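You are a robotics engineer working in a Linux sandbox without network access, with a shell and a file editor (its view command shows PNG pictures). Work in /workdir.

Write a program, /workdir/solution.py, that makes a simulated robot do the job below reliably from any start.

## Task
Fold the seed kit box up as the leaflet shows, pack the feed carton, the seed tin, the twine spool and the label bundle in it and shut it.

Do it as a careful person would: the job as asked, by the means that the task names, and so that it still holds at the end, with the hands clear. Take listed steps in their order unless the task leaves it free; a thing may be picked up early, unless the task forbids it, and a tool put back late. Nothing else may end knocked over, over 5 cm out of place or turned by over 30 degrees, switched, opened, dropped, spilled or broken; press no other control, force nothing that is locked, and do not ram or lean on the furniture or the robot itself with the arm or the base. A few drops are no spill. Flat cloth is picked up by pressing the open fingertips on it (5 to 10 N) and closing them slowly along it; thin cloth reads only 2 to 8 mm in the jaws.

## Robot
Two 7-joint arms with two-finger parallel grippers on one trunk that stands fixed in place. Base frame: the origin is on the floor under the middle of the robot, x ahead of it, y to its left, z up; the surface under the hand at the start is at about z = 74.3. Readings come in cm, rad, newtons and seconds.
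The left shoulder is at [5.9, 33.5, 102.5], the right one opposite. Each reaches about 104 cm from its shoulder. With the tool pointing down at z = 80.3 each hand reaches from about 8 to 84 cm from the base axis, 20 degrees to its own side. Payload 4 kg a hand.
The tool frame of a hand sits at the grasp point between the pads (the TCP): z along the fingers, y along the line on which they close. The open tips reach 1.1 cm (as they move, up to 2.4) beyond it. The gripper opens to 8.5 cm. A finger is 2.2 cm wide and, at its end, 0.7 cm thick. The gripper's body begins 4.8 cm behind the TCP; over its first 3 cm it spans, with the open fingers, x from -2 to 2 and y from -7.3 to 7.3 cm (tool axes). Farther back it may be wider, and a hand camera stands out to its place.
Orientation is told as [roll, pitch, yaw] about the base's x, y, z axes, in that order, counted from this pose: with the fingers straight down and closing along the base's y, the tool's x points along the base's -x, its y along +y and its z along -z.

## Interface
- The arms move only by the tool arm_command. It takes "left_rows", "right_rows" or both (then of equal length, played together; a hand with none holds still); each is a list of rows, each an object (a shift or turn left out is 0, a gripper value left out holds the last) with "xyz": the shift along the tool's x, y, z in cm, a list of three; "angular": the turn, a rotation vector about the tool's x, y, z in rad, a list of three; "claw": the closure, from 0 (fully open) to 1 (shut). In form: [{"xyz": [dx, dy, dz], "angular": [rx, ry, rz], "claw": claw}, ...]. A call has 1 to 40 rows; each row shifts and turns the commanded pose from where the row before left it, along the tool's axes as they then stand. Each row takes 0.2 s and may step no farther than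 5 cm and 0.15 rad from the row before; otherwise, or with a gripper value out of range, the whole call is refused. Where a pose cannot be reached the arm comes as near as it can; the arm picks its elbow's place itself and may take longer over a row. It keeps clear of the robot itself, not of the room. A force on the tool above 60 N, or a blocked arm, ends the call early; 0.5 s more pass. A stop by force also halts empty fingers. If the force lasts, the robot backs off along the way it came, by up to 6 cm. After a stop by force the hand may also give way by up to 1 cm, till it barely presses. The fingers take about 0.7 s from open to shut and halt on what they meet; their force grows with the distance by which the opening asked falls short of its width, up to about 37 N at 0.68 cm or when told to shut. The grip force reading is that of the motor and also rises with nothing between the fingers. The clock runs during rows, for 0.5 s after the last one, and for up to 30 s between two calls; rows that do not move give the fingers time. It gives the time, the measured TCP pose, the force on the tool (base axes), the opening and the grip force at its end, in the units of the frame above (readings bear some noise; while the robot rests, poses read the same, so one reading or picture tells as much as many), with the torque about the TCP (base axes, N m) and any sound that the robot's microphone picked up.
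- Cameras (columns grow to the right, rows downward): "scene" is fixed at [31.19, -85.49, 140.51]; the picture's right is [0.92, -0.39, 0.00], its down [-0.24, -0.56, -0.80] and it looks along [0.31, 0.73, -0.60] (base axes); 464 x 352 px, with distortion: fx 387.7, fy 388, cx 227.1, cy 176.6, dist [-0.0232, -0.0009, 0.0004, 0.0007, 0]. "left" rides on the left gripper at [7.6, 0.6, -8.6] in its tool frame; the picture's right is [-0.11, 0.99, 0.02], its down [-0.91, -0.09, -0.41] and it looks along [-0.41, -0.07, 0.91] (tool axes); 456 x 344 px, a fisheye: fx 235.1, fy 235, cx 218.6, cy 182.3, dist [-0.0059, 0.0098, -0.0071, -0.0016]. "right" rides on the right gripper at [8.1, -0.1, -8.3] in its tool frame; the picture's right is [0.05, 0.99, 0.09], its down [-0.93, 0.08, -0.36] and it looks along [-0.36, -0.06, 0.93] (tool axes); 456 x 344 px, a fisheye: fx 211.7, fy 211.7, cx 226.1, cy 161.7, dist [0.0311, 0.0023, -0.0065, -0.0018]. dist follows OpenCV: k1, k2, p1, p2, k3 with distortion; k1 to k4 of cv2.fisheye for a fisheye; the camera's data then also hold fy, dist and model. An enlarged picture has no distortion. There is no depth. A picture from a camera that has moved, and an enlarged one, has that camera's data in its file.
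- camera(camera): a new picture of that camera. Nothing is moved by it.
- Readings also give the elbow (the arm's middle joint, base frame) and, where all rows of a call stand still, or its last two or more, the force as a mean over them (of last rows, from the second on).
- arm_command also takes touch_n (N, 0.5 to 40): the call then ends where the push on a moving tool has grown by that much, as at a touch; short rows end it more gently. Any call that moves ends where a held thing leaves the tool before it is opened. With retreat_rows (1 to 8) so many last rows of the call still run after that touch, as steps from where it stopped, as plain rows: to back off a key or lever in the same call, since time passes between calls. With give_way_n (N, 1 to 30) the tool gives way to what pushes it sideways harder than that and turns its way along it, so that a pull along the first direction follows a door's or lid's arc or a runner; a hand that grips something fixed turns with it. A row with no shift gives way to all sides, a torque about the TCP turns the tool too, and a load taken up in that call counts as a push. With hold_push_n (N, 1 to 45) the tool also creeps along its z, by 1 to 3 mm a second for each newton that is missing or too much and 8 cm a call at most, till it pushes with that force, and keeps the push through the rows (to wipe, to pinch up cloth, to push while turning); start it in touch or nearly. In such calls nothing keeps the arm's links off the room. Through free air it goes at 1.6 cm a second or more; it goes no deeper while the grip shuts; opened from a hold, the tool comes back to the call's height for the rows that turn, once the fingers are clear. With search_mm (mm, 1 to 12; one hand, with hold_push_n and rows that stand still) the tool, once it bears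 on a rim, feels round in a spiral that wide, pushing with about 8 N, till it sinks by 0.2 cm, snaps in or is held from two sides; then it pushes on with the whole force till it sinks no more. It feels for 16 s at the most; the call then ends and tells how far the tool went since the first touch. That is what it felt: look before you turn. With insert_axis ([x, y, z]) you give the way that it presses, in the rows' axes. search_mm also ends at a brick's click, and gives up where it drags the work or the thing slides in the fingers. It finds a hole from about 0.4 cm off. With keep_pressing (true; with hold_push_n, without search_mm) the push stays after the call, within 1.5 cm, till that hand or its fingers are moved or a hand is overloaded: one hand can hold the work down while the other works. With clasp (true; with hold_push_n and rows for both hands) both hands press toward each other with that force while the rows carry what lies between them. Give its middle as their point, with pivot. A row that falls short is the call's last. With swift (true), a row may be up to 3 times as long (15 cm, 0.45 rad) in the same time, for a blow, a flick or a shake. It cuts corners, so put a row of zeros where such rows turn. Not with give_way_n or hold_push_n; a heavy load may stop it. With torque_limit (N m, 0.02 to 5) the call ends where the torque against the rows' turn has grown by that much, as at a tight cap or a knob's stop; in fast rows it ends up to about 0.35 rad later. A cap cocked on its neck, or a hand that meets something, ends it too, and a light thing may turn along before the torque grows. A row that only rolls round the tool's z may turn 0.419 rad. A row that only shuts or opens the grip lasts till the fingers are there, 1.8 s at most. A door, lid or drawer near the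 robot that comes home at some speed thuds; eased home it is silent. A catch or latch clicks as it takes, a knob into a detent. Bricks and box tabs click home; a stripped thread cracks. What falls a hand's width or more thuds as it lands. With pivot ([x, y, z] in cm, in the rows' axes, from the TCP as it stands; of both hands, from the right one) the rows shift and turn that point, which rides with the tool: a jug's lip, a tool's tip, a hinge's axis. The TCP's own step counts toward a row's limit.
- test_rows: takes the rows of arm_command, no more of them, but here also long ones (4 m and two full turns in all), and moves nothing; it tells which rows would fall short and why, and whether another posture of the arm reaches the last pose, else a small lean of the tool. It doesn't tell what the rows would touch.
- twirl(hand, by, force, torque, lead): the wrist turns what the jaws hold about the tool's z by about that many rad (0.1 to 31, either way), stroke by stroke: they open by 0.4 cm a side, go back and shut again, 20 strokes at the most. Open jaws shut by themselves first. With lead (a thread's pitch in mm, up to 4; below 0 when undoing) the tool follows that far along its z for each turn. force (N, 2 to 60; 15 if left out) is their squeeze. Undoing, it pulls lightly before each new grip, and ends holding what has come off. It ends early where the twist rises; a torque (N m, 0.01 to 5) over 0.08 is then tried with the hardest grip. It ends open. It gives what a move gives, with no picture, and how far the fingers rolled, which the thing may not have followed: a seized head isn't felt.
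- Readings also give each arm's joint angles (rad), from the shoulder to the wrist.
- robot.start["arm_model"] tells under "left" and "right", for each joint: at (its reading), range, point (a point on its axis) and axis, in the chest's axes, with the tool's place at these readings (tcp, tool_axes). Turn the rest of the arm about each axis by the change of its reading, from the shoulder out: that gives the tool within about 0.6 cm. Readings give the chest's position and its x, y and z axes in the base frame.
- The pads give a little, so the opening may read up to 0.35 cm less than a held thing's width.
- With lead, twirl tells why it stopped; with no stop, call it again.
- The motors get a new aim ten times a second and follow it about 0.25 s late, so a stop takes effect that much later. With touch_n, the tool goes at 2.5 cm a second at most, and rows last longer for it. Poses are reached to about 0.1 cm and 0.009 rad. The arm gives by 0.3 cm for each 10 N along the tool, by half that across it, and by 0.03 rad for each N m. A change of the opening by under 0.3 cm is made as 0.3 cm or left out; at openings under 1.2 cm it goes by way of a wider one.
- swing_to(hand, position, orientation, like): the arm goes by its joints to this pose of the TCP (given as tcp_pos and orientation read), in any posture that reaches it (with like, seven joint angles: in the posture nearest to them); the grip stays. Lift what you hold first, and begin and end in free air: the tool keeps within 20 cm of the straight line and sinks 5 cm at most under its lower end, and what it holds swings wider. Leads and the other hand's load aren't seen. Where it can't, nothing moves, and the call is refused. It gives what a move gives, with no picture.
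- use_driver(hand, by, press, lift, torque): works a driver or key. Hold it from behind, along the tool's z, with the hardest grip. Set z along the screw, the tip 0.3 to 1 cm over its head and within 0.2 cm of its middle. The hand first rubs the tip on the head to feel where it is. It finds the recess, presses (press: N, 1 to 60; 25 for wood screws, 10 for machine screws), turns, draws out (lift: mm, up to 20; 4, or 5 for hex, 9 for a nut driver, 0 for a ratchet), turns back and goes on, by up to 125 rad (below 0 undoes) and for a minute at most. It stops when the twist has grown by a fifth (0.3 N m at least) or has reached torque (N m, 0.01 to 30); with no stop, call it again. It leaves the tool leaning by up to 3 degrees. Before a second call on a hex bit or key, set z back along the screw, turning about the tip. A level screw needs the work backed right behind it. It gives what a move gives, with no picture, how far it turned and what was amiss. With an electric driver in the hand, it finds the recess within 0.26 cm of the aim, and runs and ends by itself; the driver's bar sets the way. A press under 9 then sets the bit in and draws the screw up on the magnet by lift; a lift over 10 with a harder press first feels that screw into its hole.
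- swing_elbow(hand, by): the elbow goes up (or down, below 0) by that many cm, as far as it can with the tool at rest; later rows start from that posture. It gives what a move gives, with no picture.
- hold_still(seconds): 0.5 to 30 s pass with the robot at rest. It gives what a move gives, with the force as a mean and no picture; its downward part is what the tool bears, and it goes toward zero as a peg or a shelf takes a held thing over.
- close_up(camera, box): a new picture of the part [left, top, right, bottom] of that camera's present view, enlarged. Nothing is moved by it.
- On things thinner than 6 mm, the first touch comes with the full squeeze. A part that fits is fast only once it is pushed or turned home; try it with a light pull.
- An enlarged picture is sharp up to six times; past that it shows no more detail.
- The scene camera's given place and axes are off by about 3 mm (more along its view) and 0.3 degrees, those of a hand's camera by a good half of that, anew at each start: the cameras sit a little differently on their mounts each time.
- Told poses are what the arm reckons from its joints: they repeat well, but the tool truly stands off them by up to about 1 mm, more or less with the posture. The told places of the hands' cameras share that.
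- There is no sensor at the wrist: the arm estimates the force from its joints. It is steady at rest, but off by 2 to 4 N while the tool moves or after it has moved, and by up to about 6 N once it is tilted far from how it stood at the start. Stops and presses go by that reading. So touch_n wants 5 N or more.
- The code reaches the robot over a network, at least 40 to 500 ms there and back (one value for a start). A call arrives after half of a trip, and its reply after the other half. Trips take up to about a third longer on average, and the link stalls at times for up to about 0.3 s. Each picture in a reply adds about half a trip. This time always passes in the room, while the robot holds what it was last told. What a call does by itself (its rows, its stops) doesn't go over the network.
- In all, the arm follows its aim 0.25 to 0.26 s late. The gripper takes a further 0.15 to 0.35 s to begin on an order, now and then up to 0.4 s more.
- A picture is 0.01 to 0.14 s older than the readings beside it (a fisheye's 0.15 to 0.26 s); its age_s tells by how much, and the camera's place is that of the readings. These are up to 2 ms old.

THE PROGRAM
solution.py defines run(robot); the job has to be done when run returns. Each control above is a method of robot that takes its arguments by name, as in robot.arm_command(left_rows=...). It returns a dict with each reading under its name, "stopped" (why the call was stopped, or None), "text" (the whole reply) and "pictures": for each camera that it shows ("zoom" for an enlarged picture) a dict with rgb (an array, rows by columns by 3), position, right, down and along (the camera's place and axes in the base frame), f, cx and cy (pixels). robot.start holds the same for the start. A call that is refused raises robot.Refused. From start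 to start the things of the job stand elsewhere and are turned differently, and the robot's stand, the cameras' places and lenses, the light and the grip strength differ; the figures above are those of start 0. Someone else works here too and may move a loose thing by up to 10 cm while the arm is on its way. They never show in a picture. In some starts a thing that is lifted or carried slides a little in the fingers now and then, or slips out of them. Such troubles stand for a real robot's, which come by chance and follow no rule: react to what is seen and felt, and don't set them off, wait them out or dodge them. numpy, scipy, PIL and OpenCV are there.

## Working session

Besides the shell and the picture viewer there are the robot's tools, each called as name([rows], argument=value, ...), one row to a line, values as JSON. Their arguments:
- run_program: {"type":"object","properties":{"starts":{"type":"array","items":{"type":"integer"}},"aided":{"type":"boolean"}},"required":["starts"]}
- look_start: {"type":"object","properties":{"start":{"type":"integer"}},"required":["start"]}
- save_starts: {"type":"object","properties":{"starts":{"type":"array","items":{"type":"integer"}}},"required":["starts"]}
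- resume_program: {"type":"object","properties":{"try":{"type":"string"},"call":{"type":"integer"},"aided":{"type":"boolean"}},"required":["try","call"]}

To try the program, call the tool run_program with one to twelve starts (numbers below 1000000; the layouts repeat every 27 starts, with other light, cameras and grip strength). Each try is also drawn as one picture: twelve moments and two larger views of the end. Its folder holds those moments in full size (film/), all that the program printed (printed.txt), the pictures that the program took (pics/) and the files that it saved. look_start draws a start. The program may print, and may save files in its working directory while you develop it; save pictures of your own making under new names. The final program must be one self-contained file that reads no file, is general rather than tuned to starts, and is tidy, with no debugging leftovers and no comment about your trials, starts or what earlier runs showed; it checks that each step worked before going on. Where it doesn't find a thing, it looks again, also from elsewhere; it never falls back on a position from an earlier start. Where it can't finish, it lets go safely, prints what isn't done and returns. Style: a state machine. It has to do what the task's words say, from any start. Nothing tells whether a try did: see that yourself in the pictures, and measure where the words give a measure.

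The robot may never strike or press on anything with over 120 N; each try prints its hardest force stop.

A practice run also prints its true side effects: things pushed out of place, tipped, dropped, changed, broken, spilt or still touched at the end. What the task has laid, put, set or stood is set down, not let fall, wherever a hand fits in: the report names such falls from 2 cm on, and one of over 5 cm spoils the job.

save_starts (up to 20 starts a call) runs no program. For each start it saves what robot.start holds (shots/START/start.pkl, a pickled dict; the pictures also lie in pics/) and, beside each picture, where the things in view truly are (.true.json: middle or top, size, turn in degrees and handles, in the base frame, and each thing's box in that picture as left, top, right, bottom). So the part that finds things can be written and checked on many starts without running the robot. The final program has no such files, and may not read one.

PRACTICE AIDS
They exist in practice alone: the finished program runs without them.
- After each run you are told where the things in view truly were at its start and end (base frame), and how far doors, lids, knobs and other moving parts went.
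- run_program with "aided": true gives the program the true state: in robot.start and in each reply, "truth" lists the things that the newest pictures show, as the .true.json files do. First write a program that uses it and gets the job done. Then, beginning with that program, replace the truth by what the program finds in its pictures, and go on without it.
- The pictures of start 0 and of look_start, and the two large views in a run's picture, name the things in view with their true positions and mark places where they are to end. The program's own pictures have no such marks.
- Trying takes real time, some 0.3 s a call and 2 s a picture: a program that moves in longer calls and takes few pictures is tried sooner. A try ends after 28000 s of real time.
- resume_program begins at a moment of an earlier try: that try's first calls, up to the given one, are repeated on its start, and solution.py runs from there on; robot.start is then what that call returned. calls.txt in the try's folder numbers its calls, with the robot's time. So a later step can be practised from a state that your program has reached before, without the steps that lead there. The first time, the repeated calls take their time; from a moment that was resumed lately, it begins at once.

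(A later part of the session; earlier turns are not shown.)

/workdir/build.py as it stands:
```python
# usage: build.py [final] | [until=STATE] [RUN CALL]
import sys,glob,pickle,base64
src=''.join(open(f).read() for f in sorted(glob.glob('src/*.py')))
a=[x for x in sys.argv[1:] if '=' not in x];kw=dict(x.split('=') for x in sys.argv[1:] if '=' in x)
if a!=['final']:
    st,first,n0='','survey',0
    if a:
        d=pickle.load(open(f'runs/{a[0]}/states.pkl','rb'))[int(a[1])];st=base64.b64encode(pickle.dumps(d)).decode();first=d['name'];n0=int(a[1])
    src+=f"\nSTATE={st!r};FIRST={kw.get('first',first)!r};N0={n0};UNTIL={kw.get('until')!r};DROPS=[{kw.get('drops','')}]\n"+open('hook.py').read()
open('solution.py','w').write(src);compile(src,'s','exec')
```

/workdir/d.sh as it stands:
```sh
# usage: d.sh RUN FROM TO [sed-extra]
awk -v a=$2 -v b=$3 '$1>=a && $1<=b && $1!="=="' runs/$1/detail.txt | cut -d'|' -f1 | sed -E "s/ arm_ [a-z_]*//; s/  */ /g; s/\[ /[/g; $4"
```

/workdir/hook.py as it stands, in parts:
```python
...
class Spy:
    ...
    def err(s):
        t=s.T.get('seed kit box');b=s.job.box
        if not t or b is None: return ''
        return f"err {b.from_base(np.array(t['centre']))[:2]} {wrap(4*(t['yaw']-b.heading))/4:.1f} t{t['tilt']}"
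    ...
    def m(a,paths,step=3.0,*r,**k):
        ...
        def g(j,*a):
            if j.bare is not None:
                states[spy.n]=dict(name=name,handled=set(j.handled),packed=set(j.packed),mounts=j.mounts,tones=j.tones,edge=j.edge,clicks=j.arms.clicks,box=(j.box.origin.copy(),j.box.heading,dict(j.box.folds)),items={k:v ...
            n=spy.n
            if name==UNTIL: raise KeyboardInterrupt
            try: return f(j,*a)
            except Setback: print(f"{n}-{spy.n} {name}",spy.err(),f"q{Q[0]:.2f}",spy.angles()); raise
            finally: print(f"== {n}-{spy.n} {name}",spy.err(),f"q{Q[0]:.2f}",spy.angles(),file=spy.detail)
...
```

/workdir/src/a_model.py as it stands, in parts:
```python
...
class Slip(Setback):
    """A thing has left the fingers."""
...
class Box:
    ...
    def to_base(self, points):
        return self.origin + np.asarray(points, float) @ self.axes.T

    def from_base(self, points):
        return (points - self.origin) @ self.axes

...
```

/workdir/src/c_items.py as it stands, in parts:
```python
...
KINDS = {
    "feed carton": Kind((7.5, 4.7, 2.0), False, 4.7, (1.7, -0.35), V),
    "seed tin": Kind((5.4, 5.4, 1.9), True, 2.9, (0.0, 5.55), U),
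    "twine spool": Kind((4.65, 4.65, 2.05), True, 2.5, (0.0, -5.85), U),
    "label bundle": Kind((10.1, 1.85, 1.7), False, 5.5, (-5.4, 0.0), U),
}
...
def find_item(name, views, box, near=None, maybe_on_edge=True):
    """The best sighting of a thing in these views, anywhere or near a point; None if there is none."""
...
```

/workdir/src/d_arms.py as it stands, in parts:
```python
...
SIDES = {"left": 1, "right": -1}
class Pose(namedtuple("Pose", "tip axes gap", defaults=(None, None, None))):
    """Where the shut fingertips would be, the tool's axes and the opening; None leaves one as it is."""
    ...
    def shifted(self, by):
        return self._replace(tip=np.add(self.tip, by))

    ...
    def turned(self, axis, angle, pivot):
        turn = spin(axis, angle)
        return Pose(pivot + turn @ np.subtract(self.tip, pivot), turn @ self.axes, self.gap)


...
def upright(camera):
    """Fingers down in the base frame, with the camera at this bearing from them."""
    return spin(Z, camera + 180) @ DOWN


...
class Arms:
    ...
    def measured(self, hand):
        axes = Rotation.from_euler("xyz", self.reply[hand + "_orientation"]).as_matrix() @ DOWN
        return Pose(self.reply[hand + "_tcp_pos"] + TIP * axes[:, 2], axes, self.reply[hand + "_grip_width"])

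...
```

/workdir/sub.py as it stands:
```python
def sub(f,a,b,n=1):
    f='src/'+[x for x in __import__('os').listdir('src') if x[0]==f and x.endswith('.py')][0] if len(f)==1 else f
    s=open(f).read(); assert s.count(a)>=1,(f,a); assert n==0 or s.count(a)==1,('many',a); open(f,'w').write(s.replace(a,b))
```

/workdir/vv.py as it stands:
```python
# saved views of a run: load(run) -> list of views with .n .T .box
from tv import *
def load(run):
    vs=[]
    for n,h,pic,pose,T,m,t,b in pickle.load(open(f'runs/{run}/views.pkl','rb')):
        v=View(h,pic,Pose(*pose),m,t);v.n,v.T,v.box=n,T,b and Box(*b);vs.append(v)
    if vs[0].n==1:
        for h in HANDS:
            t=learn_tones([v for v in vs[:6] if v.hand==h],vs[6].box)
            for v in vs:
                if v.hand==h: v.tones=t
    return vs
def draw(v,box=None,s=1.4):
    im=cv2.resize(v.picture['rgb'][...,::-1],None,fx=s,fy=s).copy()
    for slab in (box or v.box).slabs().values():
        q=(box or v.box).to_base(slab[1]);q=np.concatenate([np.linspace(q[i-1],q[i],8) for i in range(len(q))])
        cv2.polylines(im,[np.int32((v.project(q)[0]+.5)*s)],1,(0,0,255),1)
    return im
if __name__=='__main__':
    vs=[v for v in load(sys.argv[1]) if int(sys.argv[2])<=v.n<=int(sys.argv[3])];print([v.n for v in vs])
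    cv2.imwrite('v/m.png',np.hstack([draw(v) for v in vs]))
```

resume_program(try="052_start32", call=254, aided=true)

```text
start 32: the program ran to its end; ended at 1280 s after 301 calls; force stops 0; side effects: kit feed was dropped, not set down; feed carton was let fall 6 cm into its place; picture: runs/056_start32/film.png
truly, at the start (base frame, cm): seed kit box middle [41.1, 0.3, 74.9], turned 166.0 degrees; feed carton middle [62.7, -40.6, 75.9], turned 142.0 degrees; seed kit box inside top [41.0, 0.2, 75.1], turned 166.0 degrees; seed tin middle [67.9, 22.8, 75.8], turned 131.0 degrees; twine spool middle [44.6, 38.9, 75.8], turned 125.0 degrees; label bundle middle [44.1, -34.9, 75.6], turned 47.0 degrees; seed kit box inner wall middle [45.1, 16.6, 74.9], turned to -0.0 degrees (shut 90.0, open 0.0); seed kit box wall top middle [44.4, 13.7, 74.9], turned to -0.0 degrees (shut 90.0, open 0.0); seed kit box front wall middle [43.7, 10.8, 74.9], turned to -0.0 degrees (shut 90.0, open 0.0); seed kit box left front ear middle [55.6, 7.8, 74.9], turned to -0.0 degrees (shut 90.0, open 0.0); seed kit box lid middle [36.0, -20.2, 74.9], turned to 0.0 degrees (shut 90.0, open 0.0); seed kit box left lid wing middle [46.9, -23.2, 74.9], turned to 0.0 degrees (shut 90.0, open 0.0); seed kit box back wall middle [38.5, -10.2, 74.9], turned to -0.0 degrees (shut 90.0, open 0.0); seed kit box left back ear middle [50.5, -13.1, 74.9], turned to 0.0 degrees (shut 90.0, open 0.0); seed kit box right front ear middle [31.7, 13.7, 74.9], turned to -0.0 degrees (shut 90.0, open 0.0); seed kit box lid flap middle [33.7, -29.7, 74.9], turned to 0.0 degrees (shut 90.0, open 0.0)
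truly, at the end (base frame, cm): seed kit box inside top [40.8, 3.6, 75.1], turned -179.0 degrees; seed kit box wall top middle [40.8, 11.6, 80.3], turned to 86.5 degrees (shut 90.0, open 0.0); seed kit box lid middle [40.9, 3.1, 80.3], turned to 91.7 degrees (shut 90.0, open 0.0); seed kit box lid flap middle [40.8, 10.8, 78.1], turned to 88.0 degrees (shut 90.0, open 0.0); seed kit box inner wall middle [40.8, 11.3, 77.7], turned to 92.7 degrees (shut 90.0, open 0.0); seed kit box front wall middle [40.8, 12.0, 77.6], turned to 89.5 degrees (shut 90.0, open 0.0); seed kit box left front ear middle [47.5, 11.7, 77.6], turned to 89.6 degrees (shut 90.0, open 0.0); seed kit box right lid wing middle [31.6, 3.4, 78.3], turned to 89.0 degrees (shut 90.0, open 0.0); seed kit box left lid wing middle [50.1, 3.6, 78.3], turned to 88.0 degrees (shut 90.0, open 0.0); seed kit box right side middle [31.2, 3.7, 77.6], turned to 89.2 degrees (shut 90.0, open 0.0); seed kit box left side middle [50.5, 3.9, 77.6], turned to 89.2 degrees (shut 90.0, open 0.0); seed kit box back wall middle [40.9, -4.5, 77.6], turned to 87.9 degrees (shut 90.0, open 0.0)
truly, parts that move: seed kit box inner wall turns from 90 (shut) to 0 (open) degrees: -0 at the start, -0 to 109.2 on the way, 92.7 at the end; seed kit box wall top turns from 90 (shut) to 0 (open) degrees: -0 at the start, -0 to 98 on the way, 86.5 at the end; seed kit box front wall turns from 90 (shut) to 0 (open) degrees: -0 at the start, -0.1 to 90.6 on the way, 89.5 at the end; seed kit box left front ear turns from 90 (shut) to 0 (open) degrees: -0 at the start, -14.9 to 140.1 on the way, 89.6 at the end; seed kit box lid turns from 90 (shut) to 0 (open) degrees: 0 at the start, -3.3 to 91.7 on the way, 91.7 at the end;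 seed kit box left lid wing turns from 90 (shut) to 0 (open) degrees: 0 at the start, 0 to 148.3 on the way, 88 at the end; seed kit box back wall turns from 90 (shut) to 0 (open) degrees: -0 at the start, -2.3 to 90.5 on the way, 87.9 at the end; seed kit box left back ear turns from 90 (shut) to 0 (open) degrees: 0 at the start, -15.2 to 152.1 on the way, 89.5 at the end
DROP at 280 [ 0.9 -8.2  7.2]
272-280 pack err [-0.12 -0.07] -0.2 t0 q1.00 Ls89 Rs89 Lfe90 Rfe90 Lbe90 Rbe90 F90 T86 I93 B36 Lid-1 Flap57 Lw88 Rw89
Trying to pack the things: test drop.
294-308 pack err [-0.12 -0.23] 0.6 t0 q0.92 Ls89 Rs89 Lfe90 Rfe90 Lbe90 Rbe90 F90 T86 I93 B36 Lid-1 Flap57 Lw88 Rw89
Trying to pack the things: a finger came down on something by the feed carton.
322-343 pack err [-0.12 -0.16] 0.5 t0 q0.99 Ls89 Rs89 Lfe90 Rfe90 Lbe90 Rbe90 F90 T86 I93 B36 Lid-1 Flap57 Lw88 Rw89
Trying to pack the things: the feed carton does not lie in its place in the box.
DROP at 366 [ 1.7 -0.3  4.5]
357-366 pack err [-0.11 -0.16] 0.5 t0 q1.00 Ls89 Rs89 Lfe90 Rfe90 Lbe90 Rbe90 F90 T86 I93 B36 Lid-1 Flap57 Lw88 Rw89
Trying to pack the things: test drop.
DROP at 409 [1.  4.1 7.3]
401-409 pack err [-0.14 -0.17] 0.3 t0 q0.99 Ls89 Rs89 Lfe90 Rfe90 Lbe90 Rbe90 F90 T86 I93 B36 Lid-1 Flap57 Lw88 Rw89
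Trying to pack the things: test drop.
423-434 pack err [-0.24 -0.16] 0.3 t0 q0.99 Ls89 Rs89 Lfe90 Rfe90 Lbe89 Rbe90 F90 T86 I93 B36 Lid-1 Flap57 Lw88 Rw89
Trying to pack the things: the fingers have missed the seed tin.
DROP at 481 [ 3.2 -5.5  7.3]
473-481 pack err [-0.13 -0.16] 0.5 t0 q1.00 Ls89 Rs89 Lfe90 Rfe90 Lbe89 Rbe90 F90 T86 I93 B36 Lid-1 Flap57 Lw88 Rw89
Trying to pack the things: test drop.
The box is folded, packed and shut.
box [40.69  3.96 74.81] 90.47277982414649 edge [-0.08 25.3 ] feed c [ 1.6 -0.3  1.4] seed t [0.1 5.9 1.3] twine  [-0.  -6.   1.3] label  [-5.4 -0.2  1.1]
```

```bash
cd /workdir && ./d.sh 056_start32 273 400 's/Ls.*//; s/ err.*//' | grep -E "^[0-9]+:" | sed -E 's/ ?[lr] \[[^]]* 2[2-4]\.[0-9 ]*\] F\[[^]]*\] w8[.0-9]* g0//g' | awk 'NF>1' | cut -c1-100; python3 - <<'E'
import sys; sys.path.insert(0,'/workdir')
from vv import *
vs=load('056_start32')
for v in vs:
    if v.pose.tip[2]<v.box.origin[2]+15: print(v.n,*[f"{v.box.from_base(np.array(v.T[n]['centre'])).round(1)} {v.T[n]['yaw']:.0f} t{v.T[n]['tilt']}" for n in list(KINDS)[:3]])
ims=[draw(v,s=1) for v in vs if 9<v.pose.tip[2]-v.box.origin[2]<15 and 290<v.n<500][:12]
while len(ims)%4: ims.append(ims[0]*0)
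cv2.imwrite('v/m.png',np.vstack([np.hstack(ims[i:i+4]) for i in range(0,len(ims),4)]))
E
```

```text
273:1318 r [-43.6 -15.5 12. ] F[0 0 1] w8.51 g0
275:1318 r [-43.8 -21.3 6.2] F[-1 1 1] w7.1 g0
277:1318 r [-43.8 -21.3 0.2] F[0 1 1] w7.1 g0
278:1318 r [-43.7 -21.3 0.2] F[0 1 1] w4.83 g8
279:1318 r [0.9 -8.4 7.4] F[0 1 4] w4.19 g0
295:1318 l [0.8 -2.4 12.1] F[0 0 0] w8.48 g0
298:1318 l [24.7 -24.2 31.2] F[0 2 0] w8.48 g0 r [-31.5 -23.8 31.1] F[-1 0 2] w8.48 g0
301:1318 l [22.8 -3.1 31.2] F[0 1 0] w8.48 g0 r [-29.3 -2.8 31.1] F[0 1 2] w8.48 g0
304:1318 l [1. -6. 12.2] F[1 0 0] w8.48 g0
306:1318 l [2.7 -11.4 6. ] F[1 1 1] w8.48 g0
308:1318 l [2.7 -11.6 4. ] F[1 0 3] w8.51 g0
323:1318 l [2.7 -5.6 12. ] F[-1 0 0] w8.48 g0
325:1318 l [2.3 -11.7 5.9] F[0 1 1] w8.48 g0
327:1318 l [2.2 -11.6 0.4] F[0 2 3] w8.48 g0
328:1318 l [2.4 -11.5 0.7] F[0 1 -1] w8.48 g0
329:1318 l [2.3 -11.6 0.8] F[0 1 2] w6.37 g8
330:1318 l [1.7 -0.3 2.8] F[1 -1 0] w6.34 g8
331:1318 l [1.7 -0.4 1.2] F[1 0 -1] w6.34 g8
332:1318 l [1.7 -0.4 1.2] F[1 0 -1] w7.36 g0
333:1318 l [1.7 -0.3 7.1] F[2 1 1] w7.36 g0
334:1318 l [1.6 -0.3 22. ] F[0 1 1] w7.36 g0
335:1319 l [1.8 5.7 12. ] F[1 0 0] w8.51 g0
338:1320 l [8.9 0. 21.9] F[2 0 -1] w8.51 g0
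358:1318 l [3.1 5.2 11.9] F[1 0 2] w8.51 g0
360:1318 l [2.9 -0.8 6. ] F[1 -1 1] w6.43 g0
362:1318 l [3. -0.8 0.3] F[0 0 1] w6.43 g0
363:1318 l [3. -0.8 0.3] F[0 0 2] w4.93 g2
364:1318 l [3. -0.8 0.3] F[0 0 2] w4.86 g9
365:1318 l [1.6 -0.3 4.4] F[0 0 2] w4.22 g0
381:1318 l [1.6 5.7 12. ] F[1 0 0] w8.51 g0
383:1318 l [1.4 -0.1 6.1] F[-1 -1 0] w6.34 g0
385:1318 l [1.3 -0.1 0.3] F[0 0 0] w6.34 g0
386:1318 l [1.4 -0.2 0.2] F[1 0 0] w4.93 g3
387:1318 l [1.4 -0.2 0.3] F[1 1 0] w4.86 g12
388:1318 l [1.7 -0.3 3.1] F[0 1 1] w4.86 g12
389:1318 l [1.6 -0.3 0.3] F[-1 0 3] w4.86 g12
390:1318 l [1.6 -0.3 0.2] F[-2 0 1] w5.79 g0
391:1318 l [1.7 -0.2 7.3] F[0 1 1] w5.79 g0
392:1318 l [1.6 -0.2 21.9] F[1 0 0] w5.79 g0
393:1319 l [1.7 5.8 12. ] F[0 0 0] w8.48 g0
395:1319 l [1.7 5.9 21.9] F[1 0 0] w8.48 g0
396:1320 l [8.9 0.1 21.9] F[0 0 0] w8.48 g0
399:1320 l [8.9 0.1 21.9] F[0 0 1] w8.48 g0
274 [-43.9 -21.5   1.1] 142 t0 [ 19.5 -26.9   1. ] 131 t0 [35.7 -3.7  1. ] 125 t0
276 [-43.9 -21.5   1.1] 142 t0 [ 19.5 -26.9   1. ] 131 t0 [35.7 -3.7  1. ] 125 t0
296 [  2.5 -12.4   3.8] 174 t60 [ 19.4 -27.1   1. ] 131 t0 [35.7 -3.9  1. ] 125 t0
305 [  2.5 -12.4   3.8] 174 t60 [ 19.4 -27.1   1. ] 131 t0 [35.7 -3.9  1. ] 125 t0
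307 [  2.5 -12.4   3.8] 174 t60 [ 19.4 -27.1   1. ] 131 t0 [35.7 -3.9  1. ] 125 t0
324 [  2.4 -12.5   3.8] 174 t59 [ 19.3 -27.2   1. ] 131 t0 [35.6 -4.1  1. ] 125 t0
326 [  2.4 -12.5   3.8] 174 t59 [ 19.3 -27.2   1. ] 131 t0 [35.6 -4.1  1. ] 125 t0
336 [ 3.1 -0.8  1.4] 85 t0 [ 19.3 -27.2   1. ] 131 t0 [35.6 -4.1  1. ] 125 t0
359 [ 3.  -0.9  1.4] 85 t0 [ 19.2 -27.2   1. ] 131 t0 [35.6 -4.1  1. ] 125 t0
361 [ 3.  -0.9  1.4] 85 t0 [ 19.2 -27.2   1. ] 131 t0 [35.6 -4.1  1. ] 125 t0
382 [ 1.5 -0.4  1.4] 85 t0 [ 19.2 -27.3   1. ] 131 t0 [35.5 -4.2  1. ] 125 t0
384 [ 1.5 -0.4  1.4] 85 t0 [ 19.2 -27.3   1. ] 131 t0 [35.5 -4.2  1. ] 125 t0
394 [ 1.7 -0.3  1.4] 91 t0 [ 19.2 -27.3   1. ] 131 t0 [35.5 -4.2  1. ] 125 t0
403 [ 1.7 -0.4  1.4] 91 t0 [ 19.1 -27.4   1. ] 131 t0 [35.5 -4.3  1. ] 125 t0
405 [ 1.7 -0.4  1.4] 91 t0 [ 19.1 -27.4   1. ] 131 t0 [35.5 -4.3  1. ] 125 t0
425 [ 1.7 -0.4  1.4] 91 t0 [2.4 2.  3.4] 139 t0 [35.5 -4.3  1. ] 125 t0
428 [ 1.7 -0.4  1.4] 91 t0 [2.4 2.  3.4] 139 t0 [35.5 -4.3  1. ] 125 t0
430 [ 1.7 -0.4  1.4] 91 t0 [2.4 2.  3.4] 139 t0 [35.5 -4.3  1. ] 125 t0
450 [ 1.7 -0.4  1.4] 91 t0 [2.2 2.1 3.4] 139 t0 [35.4 -4.2  1. ] 125 t0
453 [ 1.7 -0.4  1.4] 91 t0 [2.2 2.1 3.4] 139 t0 [35.4 -4.2  1. ] 125 t0
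455 [ 1.7 -0.4  1.4] 91 t0 [2.2 2.1 3.4] 139 t0 [35.4 -4.2  1. ] 125 t0
466 [ 1.7 -0.4  1.4] 91 t0 [0.  5.8 1.3] 159 t0 [35.4 -4.2  1. ] 125 t0
475 [ 1.7 -0.4  1.4] 91 t0 [0.  5.8 1.3] 159 t0 [35.4 -4.2  1. ] 125 t0
477 [ 1.7 -0.4  1.4] 91 t0 [0.  5.8 1.3] 159 t0 [35.4 -4.2  1. ] 125 t0
497 [ 1.7 -0.4  1.4] 91 t0 [0.1 5.8 1.3] 159 t0 [ 2.3 -5.2  1.3] -131 t180
499 [ 1.7 -0.4  1.4] 91 t0 [0.1 5.8 1.3] 159 t0 [ 2.3 -5.2  1.3] -131 t180
509 [ 1.7 -0.3  1.4] 91 t0 [0.1 5.8 1.3] 159 t0 [ 0.1 -6.   1.3] -145 t180
518 [ 1.7 -0.3  1.4] 91 t0 [0.1 5.8 1.3] 159 t0 [ 0.1 -6.   1.3] -145 t180
520 [ 1.7 -0.3  1.4] 91 t0 [0.1 5.8 1.3] 159 t0 [ 0.1 -6.   1.3] -145 t180
530 [ 1.7 -0.3  1.4] 91 t0 [0.1 5.8 1.3] 159 t0 [ 0.1 -6.   1.3] -145 t180
```

View /workdir/v/m.png

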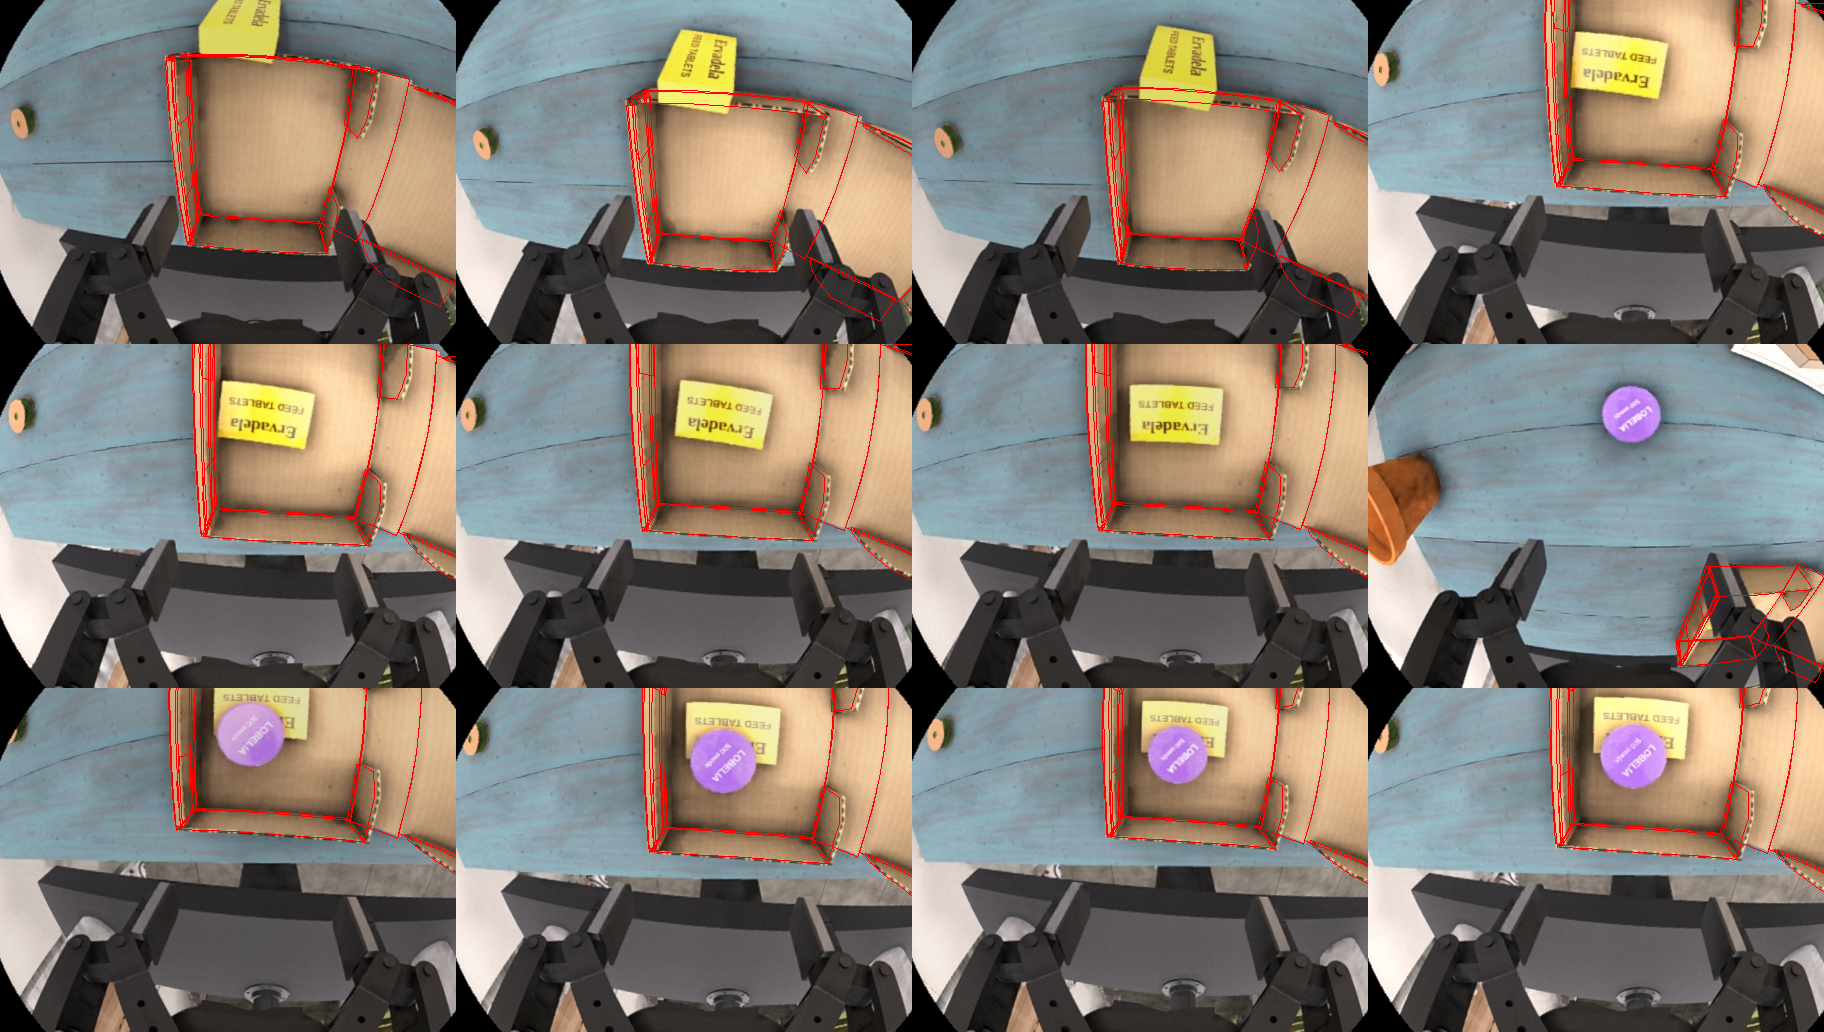

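```bash
cd /workdir && python3 - <<'E'
from sub import sub
sub('hook.py',"""            if f:
""","""            if f<0:
                j=spy.job;g=a.aims[h];w=a.measured(h).gap
                p=np.array([60,25*SIDES[h],j.table.z+w/2+.1]) if f==-1 else j.box.to_base((1,-6,6.3))
                up=Pose(p,upright(0));on=up.turned(V,-82,p)
                mv(a,{h:[g.shifted(12*Z),up.shifted(10*Z),on.shifted(8*Z),on]},2,5);mv(a,{h:[Pose(gap=w+1.5)]},rest=5)
                mv(a,{h:[on.shifted(9*Z),up.shifted(10*Z)]});print('EDGE at',spy.n);raise Slip('test edge')
            if f:
""")
E
grep "== .*pack" runs/056_start32/detail.txt | cut -c1-20 | tr '\n' ' '; python3 build.py 052_start32 254 drops=0,-1,0,0,-2 until=shut
```

```text
== 272-280 pack err  == 294-308 pack err  == 322-343 pack err  == 357-366 pack err  == 380-401 pack err  == 401-409 pack err  == 423-434 pack err  == 448-473 pack err  == 473-481 pack err  == 495-516 pack err  == 516-537 pack err  
```

resume_program(try="052_start32", call=254, aided=true)

```text
start 32: the program ran to its end; ended at 1109 s after 205 calls; force stops 0; side effects: kit twine was dropped, not set down; twine spool was let fall 8 cm into its place; picture: runs/057_start32/film.png
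truly, at the start (base frame, cm): seed kit box middle [41.1, 0.3, 74.9], turned 166.0 degrees; feed carton middle [62.7, -40.6, 75.9], turned 142.0 degrees; seed kit box inside top [41.0, 0.2, 75.1], turned 166.0 degrees; seed tin middle [67.9, 22.8, 75.8], turned 131.0 degrees; twine spool middle [44.6, 38.9, 75.8], turned 125.0 degrees; label bundle middle [44.1, -34.9, 75.6], turned 47.0 degrees; seed kit box inner wall middle [45.1, 16.6, 74.9], turned to -0.0 degrees (shut 90.0, open 0.0); seed kit box wall top middle [44.4, 13.7, 74.9], turned to -0.0 degrees (shut 90.0, open 0.0); seed kit box front wall middle [43.7, 10.8, 74.9], turned to -0.0 degrees (shut 90.0, open 0.0); seed kit box left front ear middle [55.6, 7.8, 74.9], turned to -0.0 degrees (shut 90.0, open 0.0); seed kit box lid middle [36.0, -20.2, 74.9], turned to 0.0 degrees (shut 90.0, open 0.0); seed kit box left lid wing middle [46.9, -23.2, 74.9], turned to 0.0 degrees (shut 90.0, open 0.0); seed kit box back wall middle [38.5, -10.2, 74.9], turned to -0.0 degrees (shut 90.0, open 0.0); seed kit box left back ear middle [50.5, -13.1, 74.9], turned to 0.0 degrees (shut 90.0, open 0.0); seed kit box right front ear middle [31.7, 13.7, 74.9], turned to -0.0 degrees (shut 90.0, open 0.0); seed kit box lid flap middle [33.7, -29.7, 74.9], turned to 0.0 degrees (shut 90.0, open 0.0)
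truly, at the end (base frame, cm): seed kit box middle [41.1, 3.1, 74.9], turned -180.0 degrees; feed carton middle [41.5, 5.2, 76.2], turned -91.0 degrees; seed kit box inside top [41.1, 2.9, 75.1], turned -180.0 degrees; seed tin middle [35.4, 3.4, 76.1], turned 63.0 degrees; twine spool middle [46.4, 3.0, 77.1], turned 98.0 degrees; label bundle middle [40.9, -2.3, 75.9], turned 0.0 degrees; seed kit box lid flap middle [41.2, -21.9, 89.0], turned to 57.1 degrees (shut 90.0, open 0.0); seed kit box wall top middle [41.1, 10.9, 80.3], turned to 86.5 degrees (shut 90.0, open 0.0); seed kit box lid middle [41.2, -15.7, 82.4], turned to -1.2 degrees (shut 90.0, open 0.0); seed kit box right lid wing middle [31.9, -14.8, 84.3], turned to 89.1 degrees (shut 90.0, open 0.0); seed kit box left lid wing middle [50.4, -14.8, 84.3], turned to 88.1 degrees (shut 90.0, open 0.0); seed kit box inner wall middle [41.1, 10.5, 77.7], turned to 92.7 degrees (shut 90.0, open 0.0); seed kit box front wall middle [41.1, 11.2, 77.6], turned to 89.5 degrees (shut 90.0, open 0.0); seed kit box left front ear middle [47.9, 10.9, 77.6], turned to 89.6 degrees (shut 90.0, open 0.0); seed kit box right side middle [31.5, 3.0, 77.6], turned to 89.1 degrees (shut 90.0, open 0.0); seed kit box left side middle [50.8, 3.1, 77.6], turned to 89.1 degrees (shut 90.0, open 0.0)
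truly, parts that move: seed kit box inner wall turns from 90 (shut) to 0 (open) degrees: -0 at the start, -0 to 93.4 on the way, 92.7 at the end; seed kit box wall top turns from 90 (shut) to 0 (open) degrees: -0 at the start, -0 to 87.1 on the way, 86.5 at the end; seed kit box front wall turns from 90 (shut) to 0 (open) degrees: -0 at the start, -0 to 89.6 on the way, 89.5 at the end; seed kit box left front ear turns from 90 (shut) to 0 (open) degrees: -0 at the start, -0 to 89.6 on the way, 89.6 at the end; seed kit box lid turns from 90 (shut) to 0 (open) degrees: 0 at the start, -1.3 to 1.8 on the way, -1.2 at the end; seed kit box left lid wing turns from 90 (shut) to 0 (open) degrees: 0 at the start, 0 to 88.1 on the way, 88.1 at the end; seed kit box back wall turns from 90 (shut) to 0 (open) degrees: -0 at the start, -0 to 37.8 on the way, 35.9 at the end; seed kit box left back ear turns from 90 (shut) to 0 (open) degrees: 0 at the start, 0 to 89.5 on the way, 89.5 at the end
EDGE at 302
293-302 pack err [-0.14 -0.08] 0.1 t0 q1.00 Ls89 Rs89 Lfe90 Rfe90 Lbe90 Rbe90 F90 T86 I93 B36 Lid-1 Flap57 Lw88 Rw89
Trying to pack the things: test edge.
316-327 pack err [-0.14 -0.11] -0.0 t0 q1.00 Ls89 Rs89 Lfe90 Rfe90 Lbe90 Rbe90 F90 T86 I93 B36 Lid-1 Flap57 Lw88 Rw89
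Trying to pack the things: the seed tin stood on edge and had to be laid flat first.
  TEXT 369 pack:1318 left hand out of reach, approached as far as the arm can: row 2 (row 2: joint 6, 7 at its end (1 is at the shoulder); short by 1.1 cm and 0.0 rad)
361-369 pack err [-0.15 -0.1 ] 0.1 t0 q1.00 Ls89 Rs89 Lfe90 Rfe90 Lbe90 Rbe90 F90 T86 I93 B36 Lid-1 Flap57 Lw88 Rw89
Trying to pack the things: an arm fell short.
  TEXT 370  left hand out of reach, approached as far as the arm can: row 3 (row 3: joint 6, 7 at its end (1 is at the shoulder); short by 0.6 cm and 0.0 rad)
  TEXT 375  left hand out of reach, approached as far as the arm can: row 1 (row 1: joint 6, 7 at its end (1 is at the shoulder); short by 0.8 cm and 0.0 rad)
384-404 pack err [-0.12 -0.09] 0.1 t0 q1.00 Ls89 Rs89 Lfe90 Rfe90 Lbe90 Rbe90 F90 T86 I93 B36 Lid-1 Flap57 Lw88 Rw89
Trying to pack the things: the twine spool does not lie in its place in the box.
box [41.02  3.2  74.81] 89.90532885841463 edge [-0.08 25.3 ] feed c [ 2.  -0.5  1.4] seed t [0.2 5.6 1.3] twine  [-0.2 -5.4  2.3] label  [-5.5  0.1  1.1]
```

```bash
cd /workdir && cat > pk.py <<'E'
# pk.py RUN FROM TO NAME: hover views + truth of one item
from vv import *
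vs=[v for v in load(sys.argv[1]) if int(sys.argv[2])<=v.n<=int(sys.argv[3]) and 9<v.pose.tip[2]-v.box.origin[2]<15];n=[k for k in KINDS if sys.argv[4] in k][0]
for v in vs:
    s=find_item(n,[v],v.box,v.pose.tip+(6,0,0));t=v.T[n]
    print(v.n,v.box.from_base(np.array(t['centre'])).round(1),f"t{t['tilt']}",s and (round(s.misfit,2),v.box.from_base(s.foot).round(1),round(s.across),round(s.width,1),s.on_edge))
ims=[draw(v,s=1) for v in vs[:8]]
while len(ims)%4: ims.append(ims[0]*0)
cv2.imwrite('v/m.png',np.vstack([np.hstack(ims[i:i+4]) for i in range(0,len(ims),4)]))
E
cat > p.sh <<'E'
./d.sh $1 $2 $3 's/Ls.*//; s/ err.*//' | grep -v -E "swin|hold" | sed -E 's/ ?[lr] \[[^]]* (2[1-9]|3[0-9])\.[0-9 ]*\] F\[[^]]*\] w[.0-9]* g[0-9]*//g' | awk 'NF>1' | cut -c1-100
E
chmod +x p.sh; python3 pk.py 057_start32 316 360 tin | sed 's/np.float64//g'; ./p.sh 057_start32 367 432;  python3 pk.py 057_start32 384 445 spool | sed 's/np.float64//g'
```

```text
318 [ 20.8 -17.8   2.5] t88 ((0.24), array([ 20.9, -18.1,   0. ]), 178, (2.2), True)
343 [ 20.8 -15.7   1. ] t180 ((0.06), array([ 20.8, -15.7,  -0. ]), 144, (5.2), False)
354 [0.2 5.6 1.3] t180 ((0.03), array([ 0.1,  5.7, -0. ]), -98, (5.3), False)
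367:1318 l [35.4 -3.7 0.3] F[1 0 0] w4.83 g18
368:1318 l [0.7 -6.1 14.4] F[6 3 -1] w4.83 g18
369:1318 l [0.6 -6.2 13.5] F[5 3 -1] w4.83 g18
370 l [0.5 -6.3 12.5] F[5 3 -1] w4.83 g18
371 l [0.5 -6.3 12.6] F[5 3 -1] w4.83 g18
372 l [0.5 -6.3 12.6] F[5 3 -1] w4.83 g18
373 l [0.5 -6.3 12.6] F[5 3 -1] w4.83 g18
374 l [0.5 -6.3 12.6] F[5 3 -1] w7.33 g0
375 l [0.4 -5.8 12.7] F[5 3 -1] w7.33 g0
385:1318 l [0.5 -0.2 12.1] F[-1 0 1] w8.51 g0
387:1318 l [0.2 -4.4 6.3] F[0 -1 1] w5.82 g0
389:1318 l [0.1 -4.4 0.5] F[0 0 2] w5.82 g0
390:1318 l [0.1 -4.4 0.6] F[0 0 2] w5.12 g22
391:1318 l [-0.2 -5.8 3.4] F[0 0 1] w5.12 g22
392:1318 l [-0.2 -5.8 0.6] F[1 1 4] w5.12 g22
393:1318 l [-0.2 -5.8 0.5] F[0 0 1] w6.05 g0
394:1318 l [-0.1 -5.8 7.6] F[0 1 1] w6.05 g0
396:1319 l [-0.4 0.2 12.1] F[0 -1 1] w8.51 g0
419:1318 l [-0.6 1.2 12. ] F[-1 1 1] w8.51 g0
421:1318 l [-0.6 -4.8 6.2] F[-1 0 1] w5.82 g0
423:1318 l [-0.7 -4.9 0.5] F[0 0 0] w5.82 g0
424:1318 l [-0.7 -4.9 0.5] F[0 0 0] w5.12 g23
425:1318 l [0. -5.8 3.3] F[0 1 0] w5.12 g23
426:1318 l [0. -5.8 0.5] F[1 1 2] w5.12 g23
427:1318 l [0. -5.8 0.4] F[1 0 1] w6.02 g0
428:1318 l [-0. -5.8 7.5] F[-1 0 1] w6.02 g0
430:1319 l [0. 0.3 12.1] F[-1 0 1] w8.48 g0
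386 [ 0.4 -3.9  2.9] t124 ((0.18), array([ 0.3, -4.4, -0. ]), 0, (4.9), False)
397 [-0.4 -4.5  2.5] t145 ((0.05), array([-0.6, -4.9, -0. ]), 0, (4.9), False)
420 [-0.4 -4.5  2.5] t145 ((0.07), array([-0.6, -4.9, -0. ]), -180, (4.9), False)
431 [-0.2 -5.4  2.3] t153 ((0.03), array([-0.4, -5.7, -0. ]), 156, (4.9), False)
440 [-0.2 -5.4  2.3] t153 None
```

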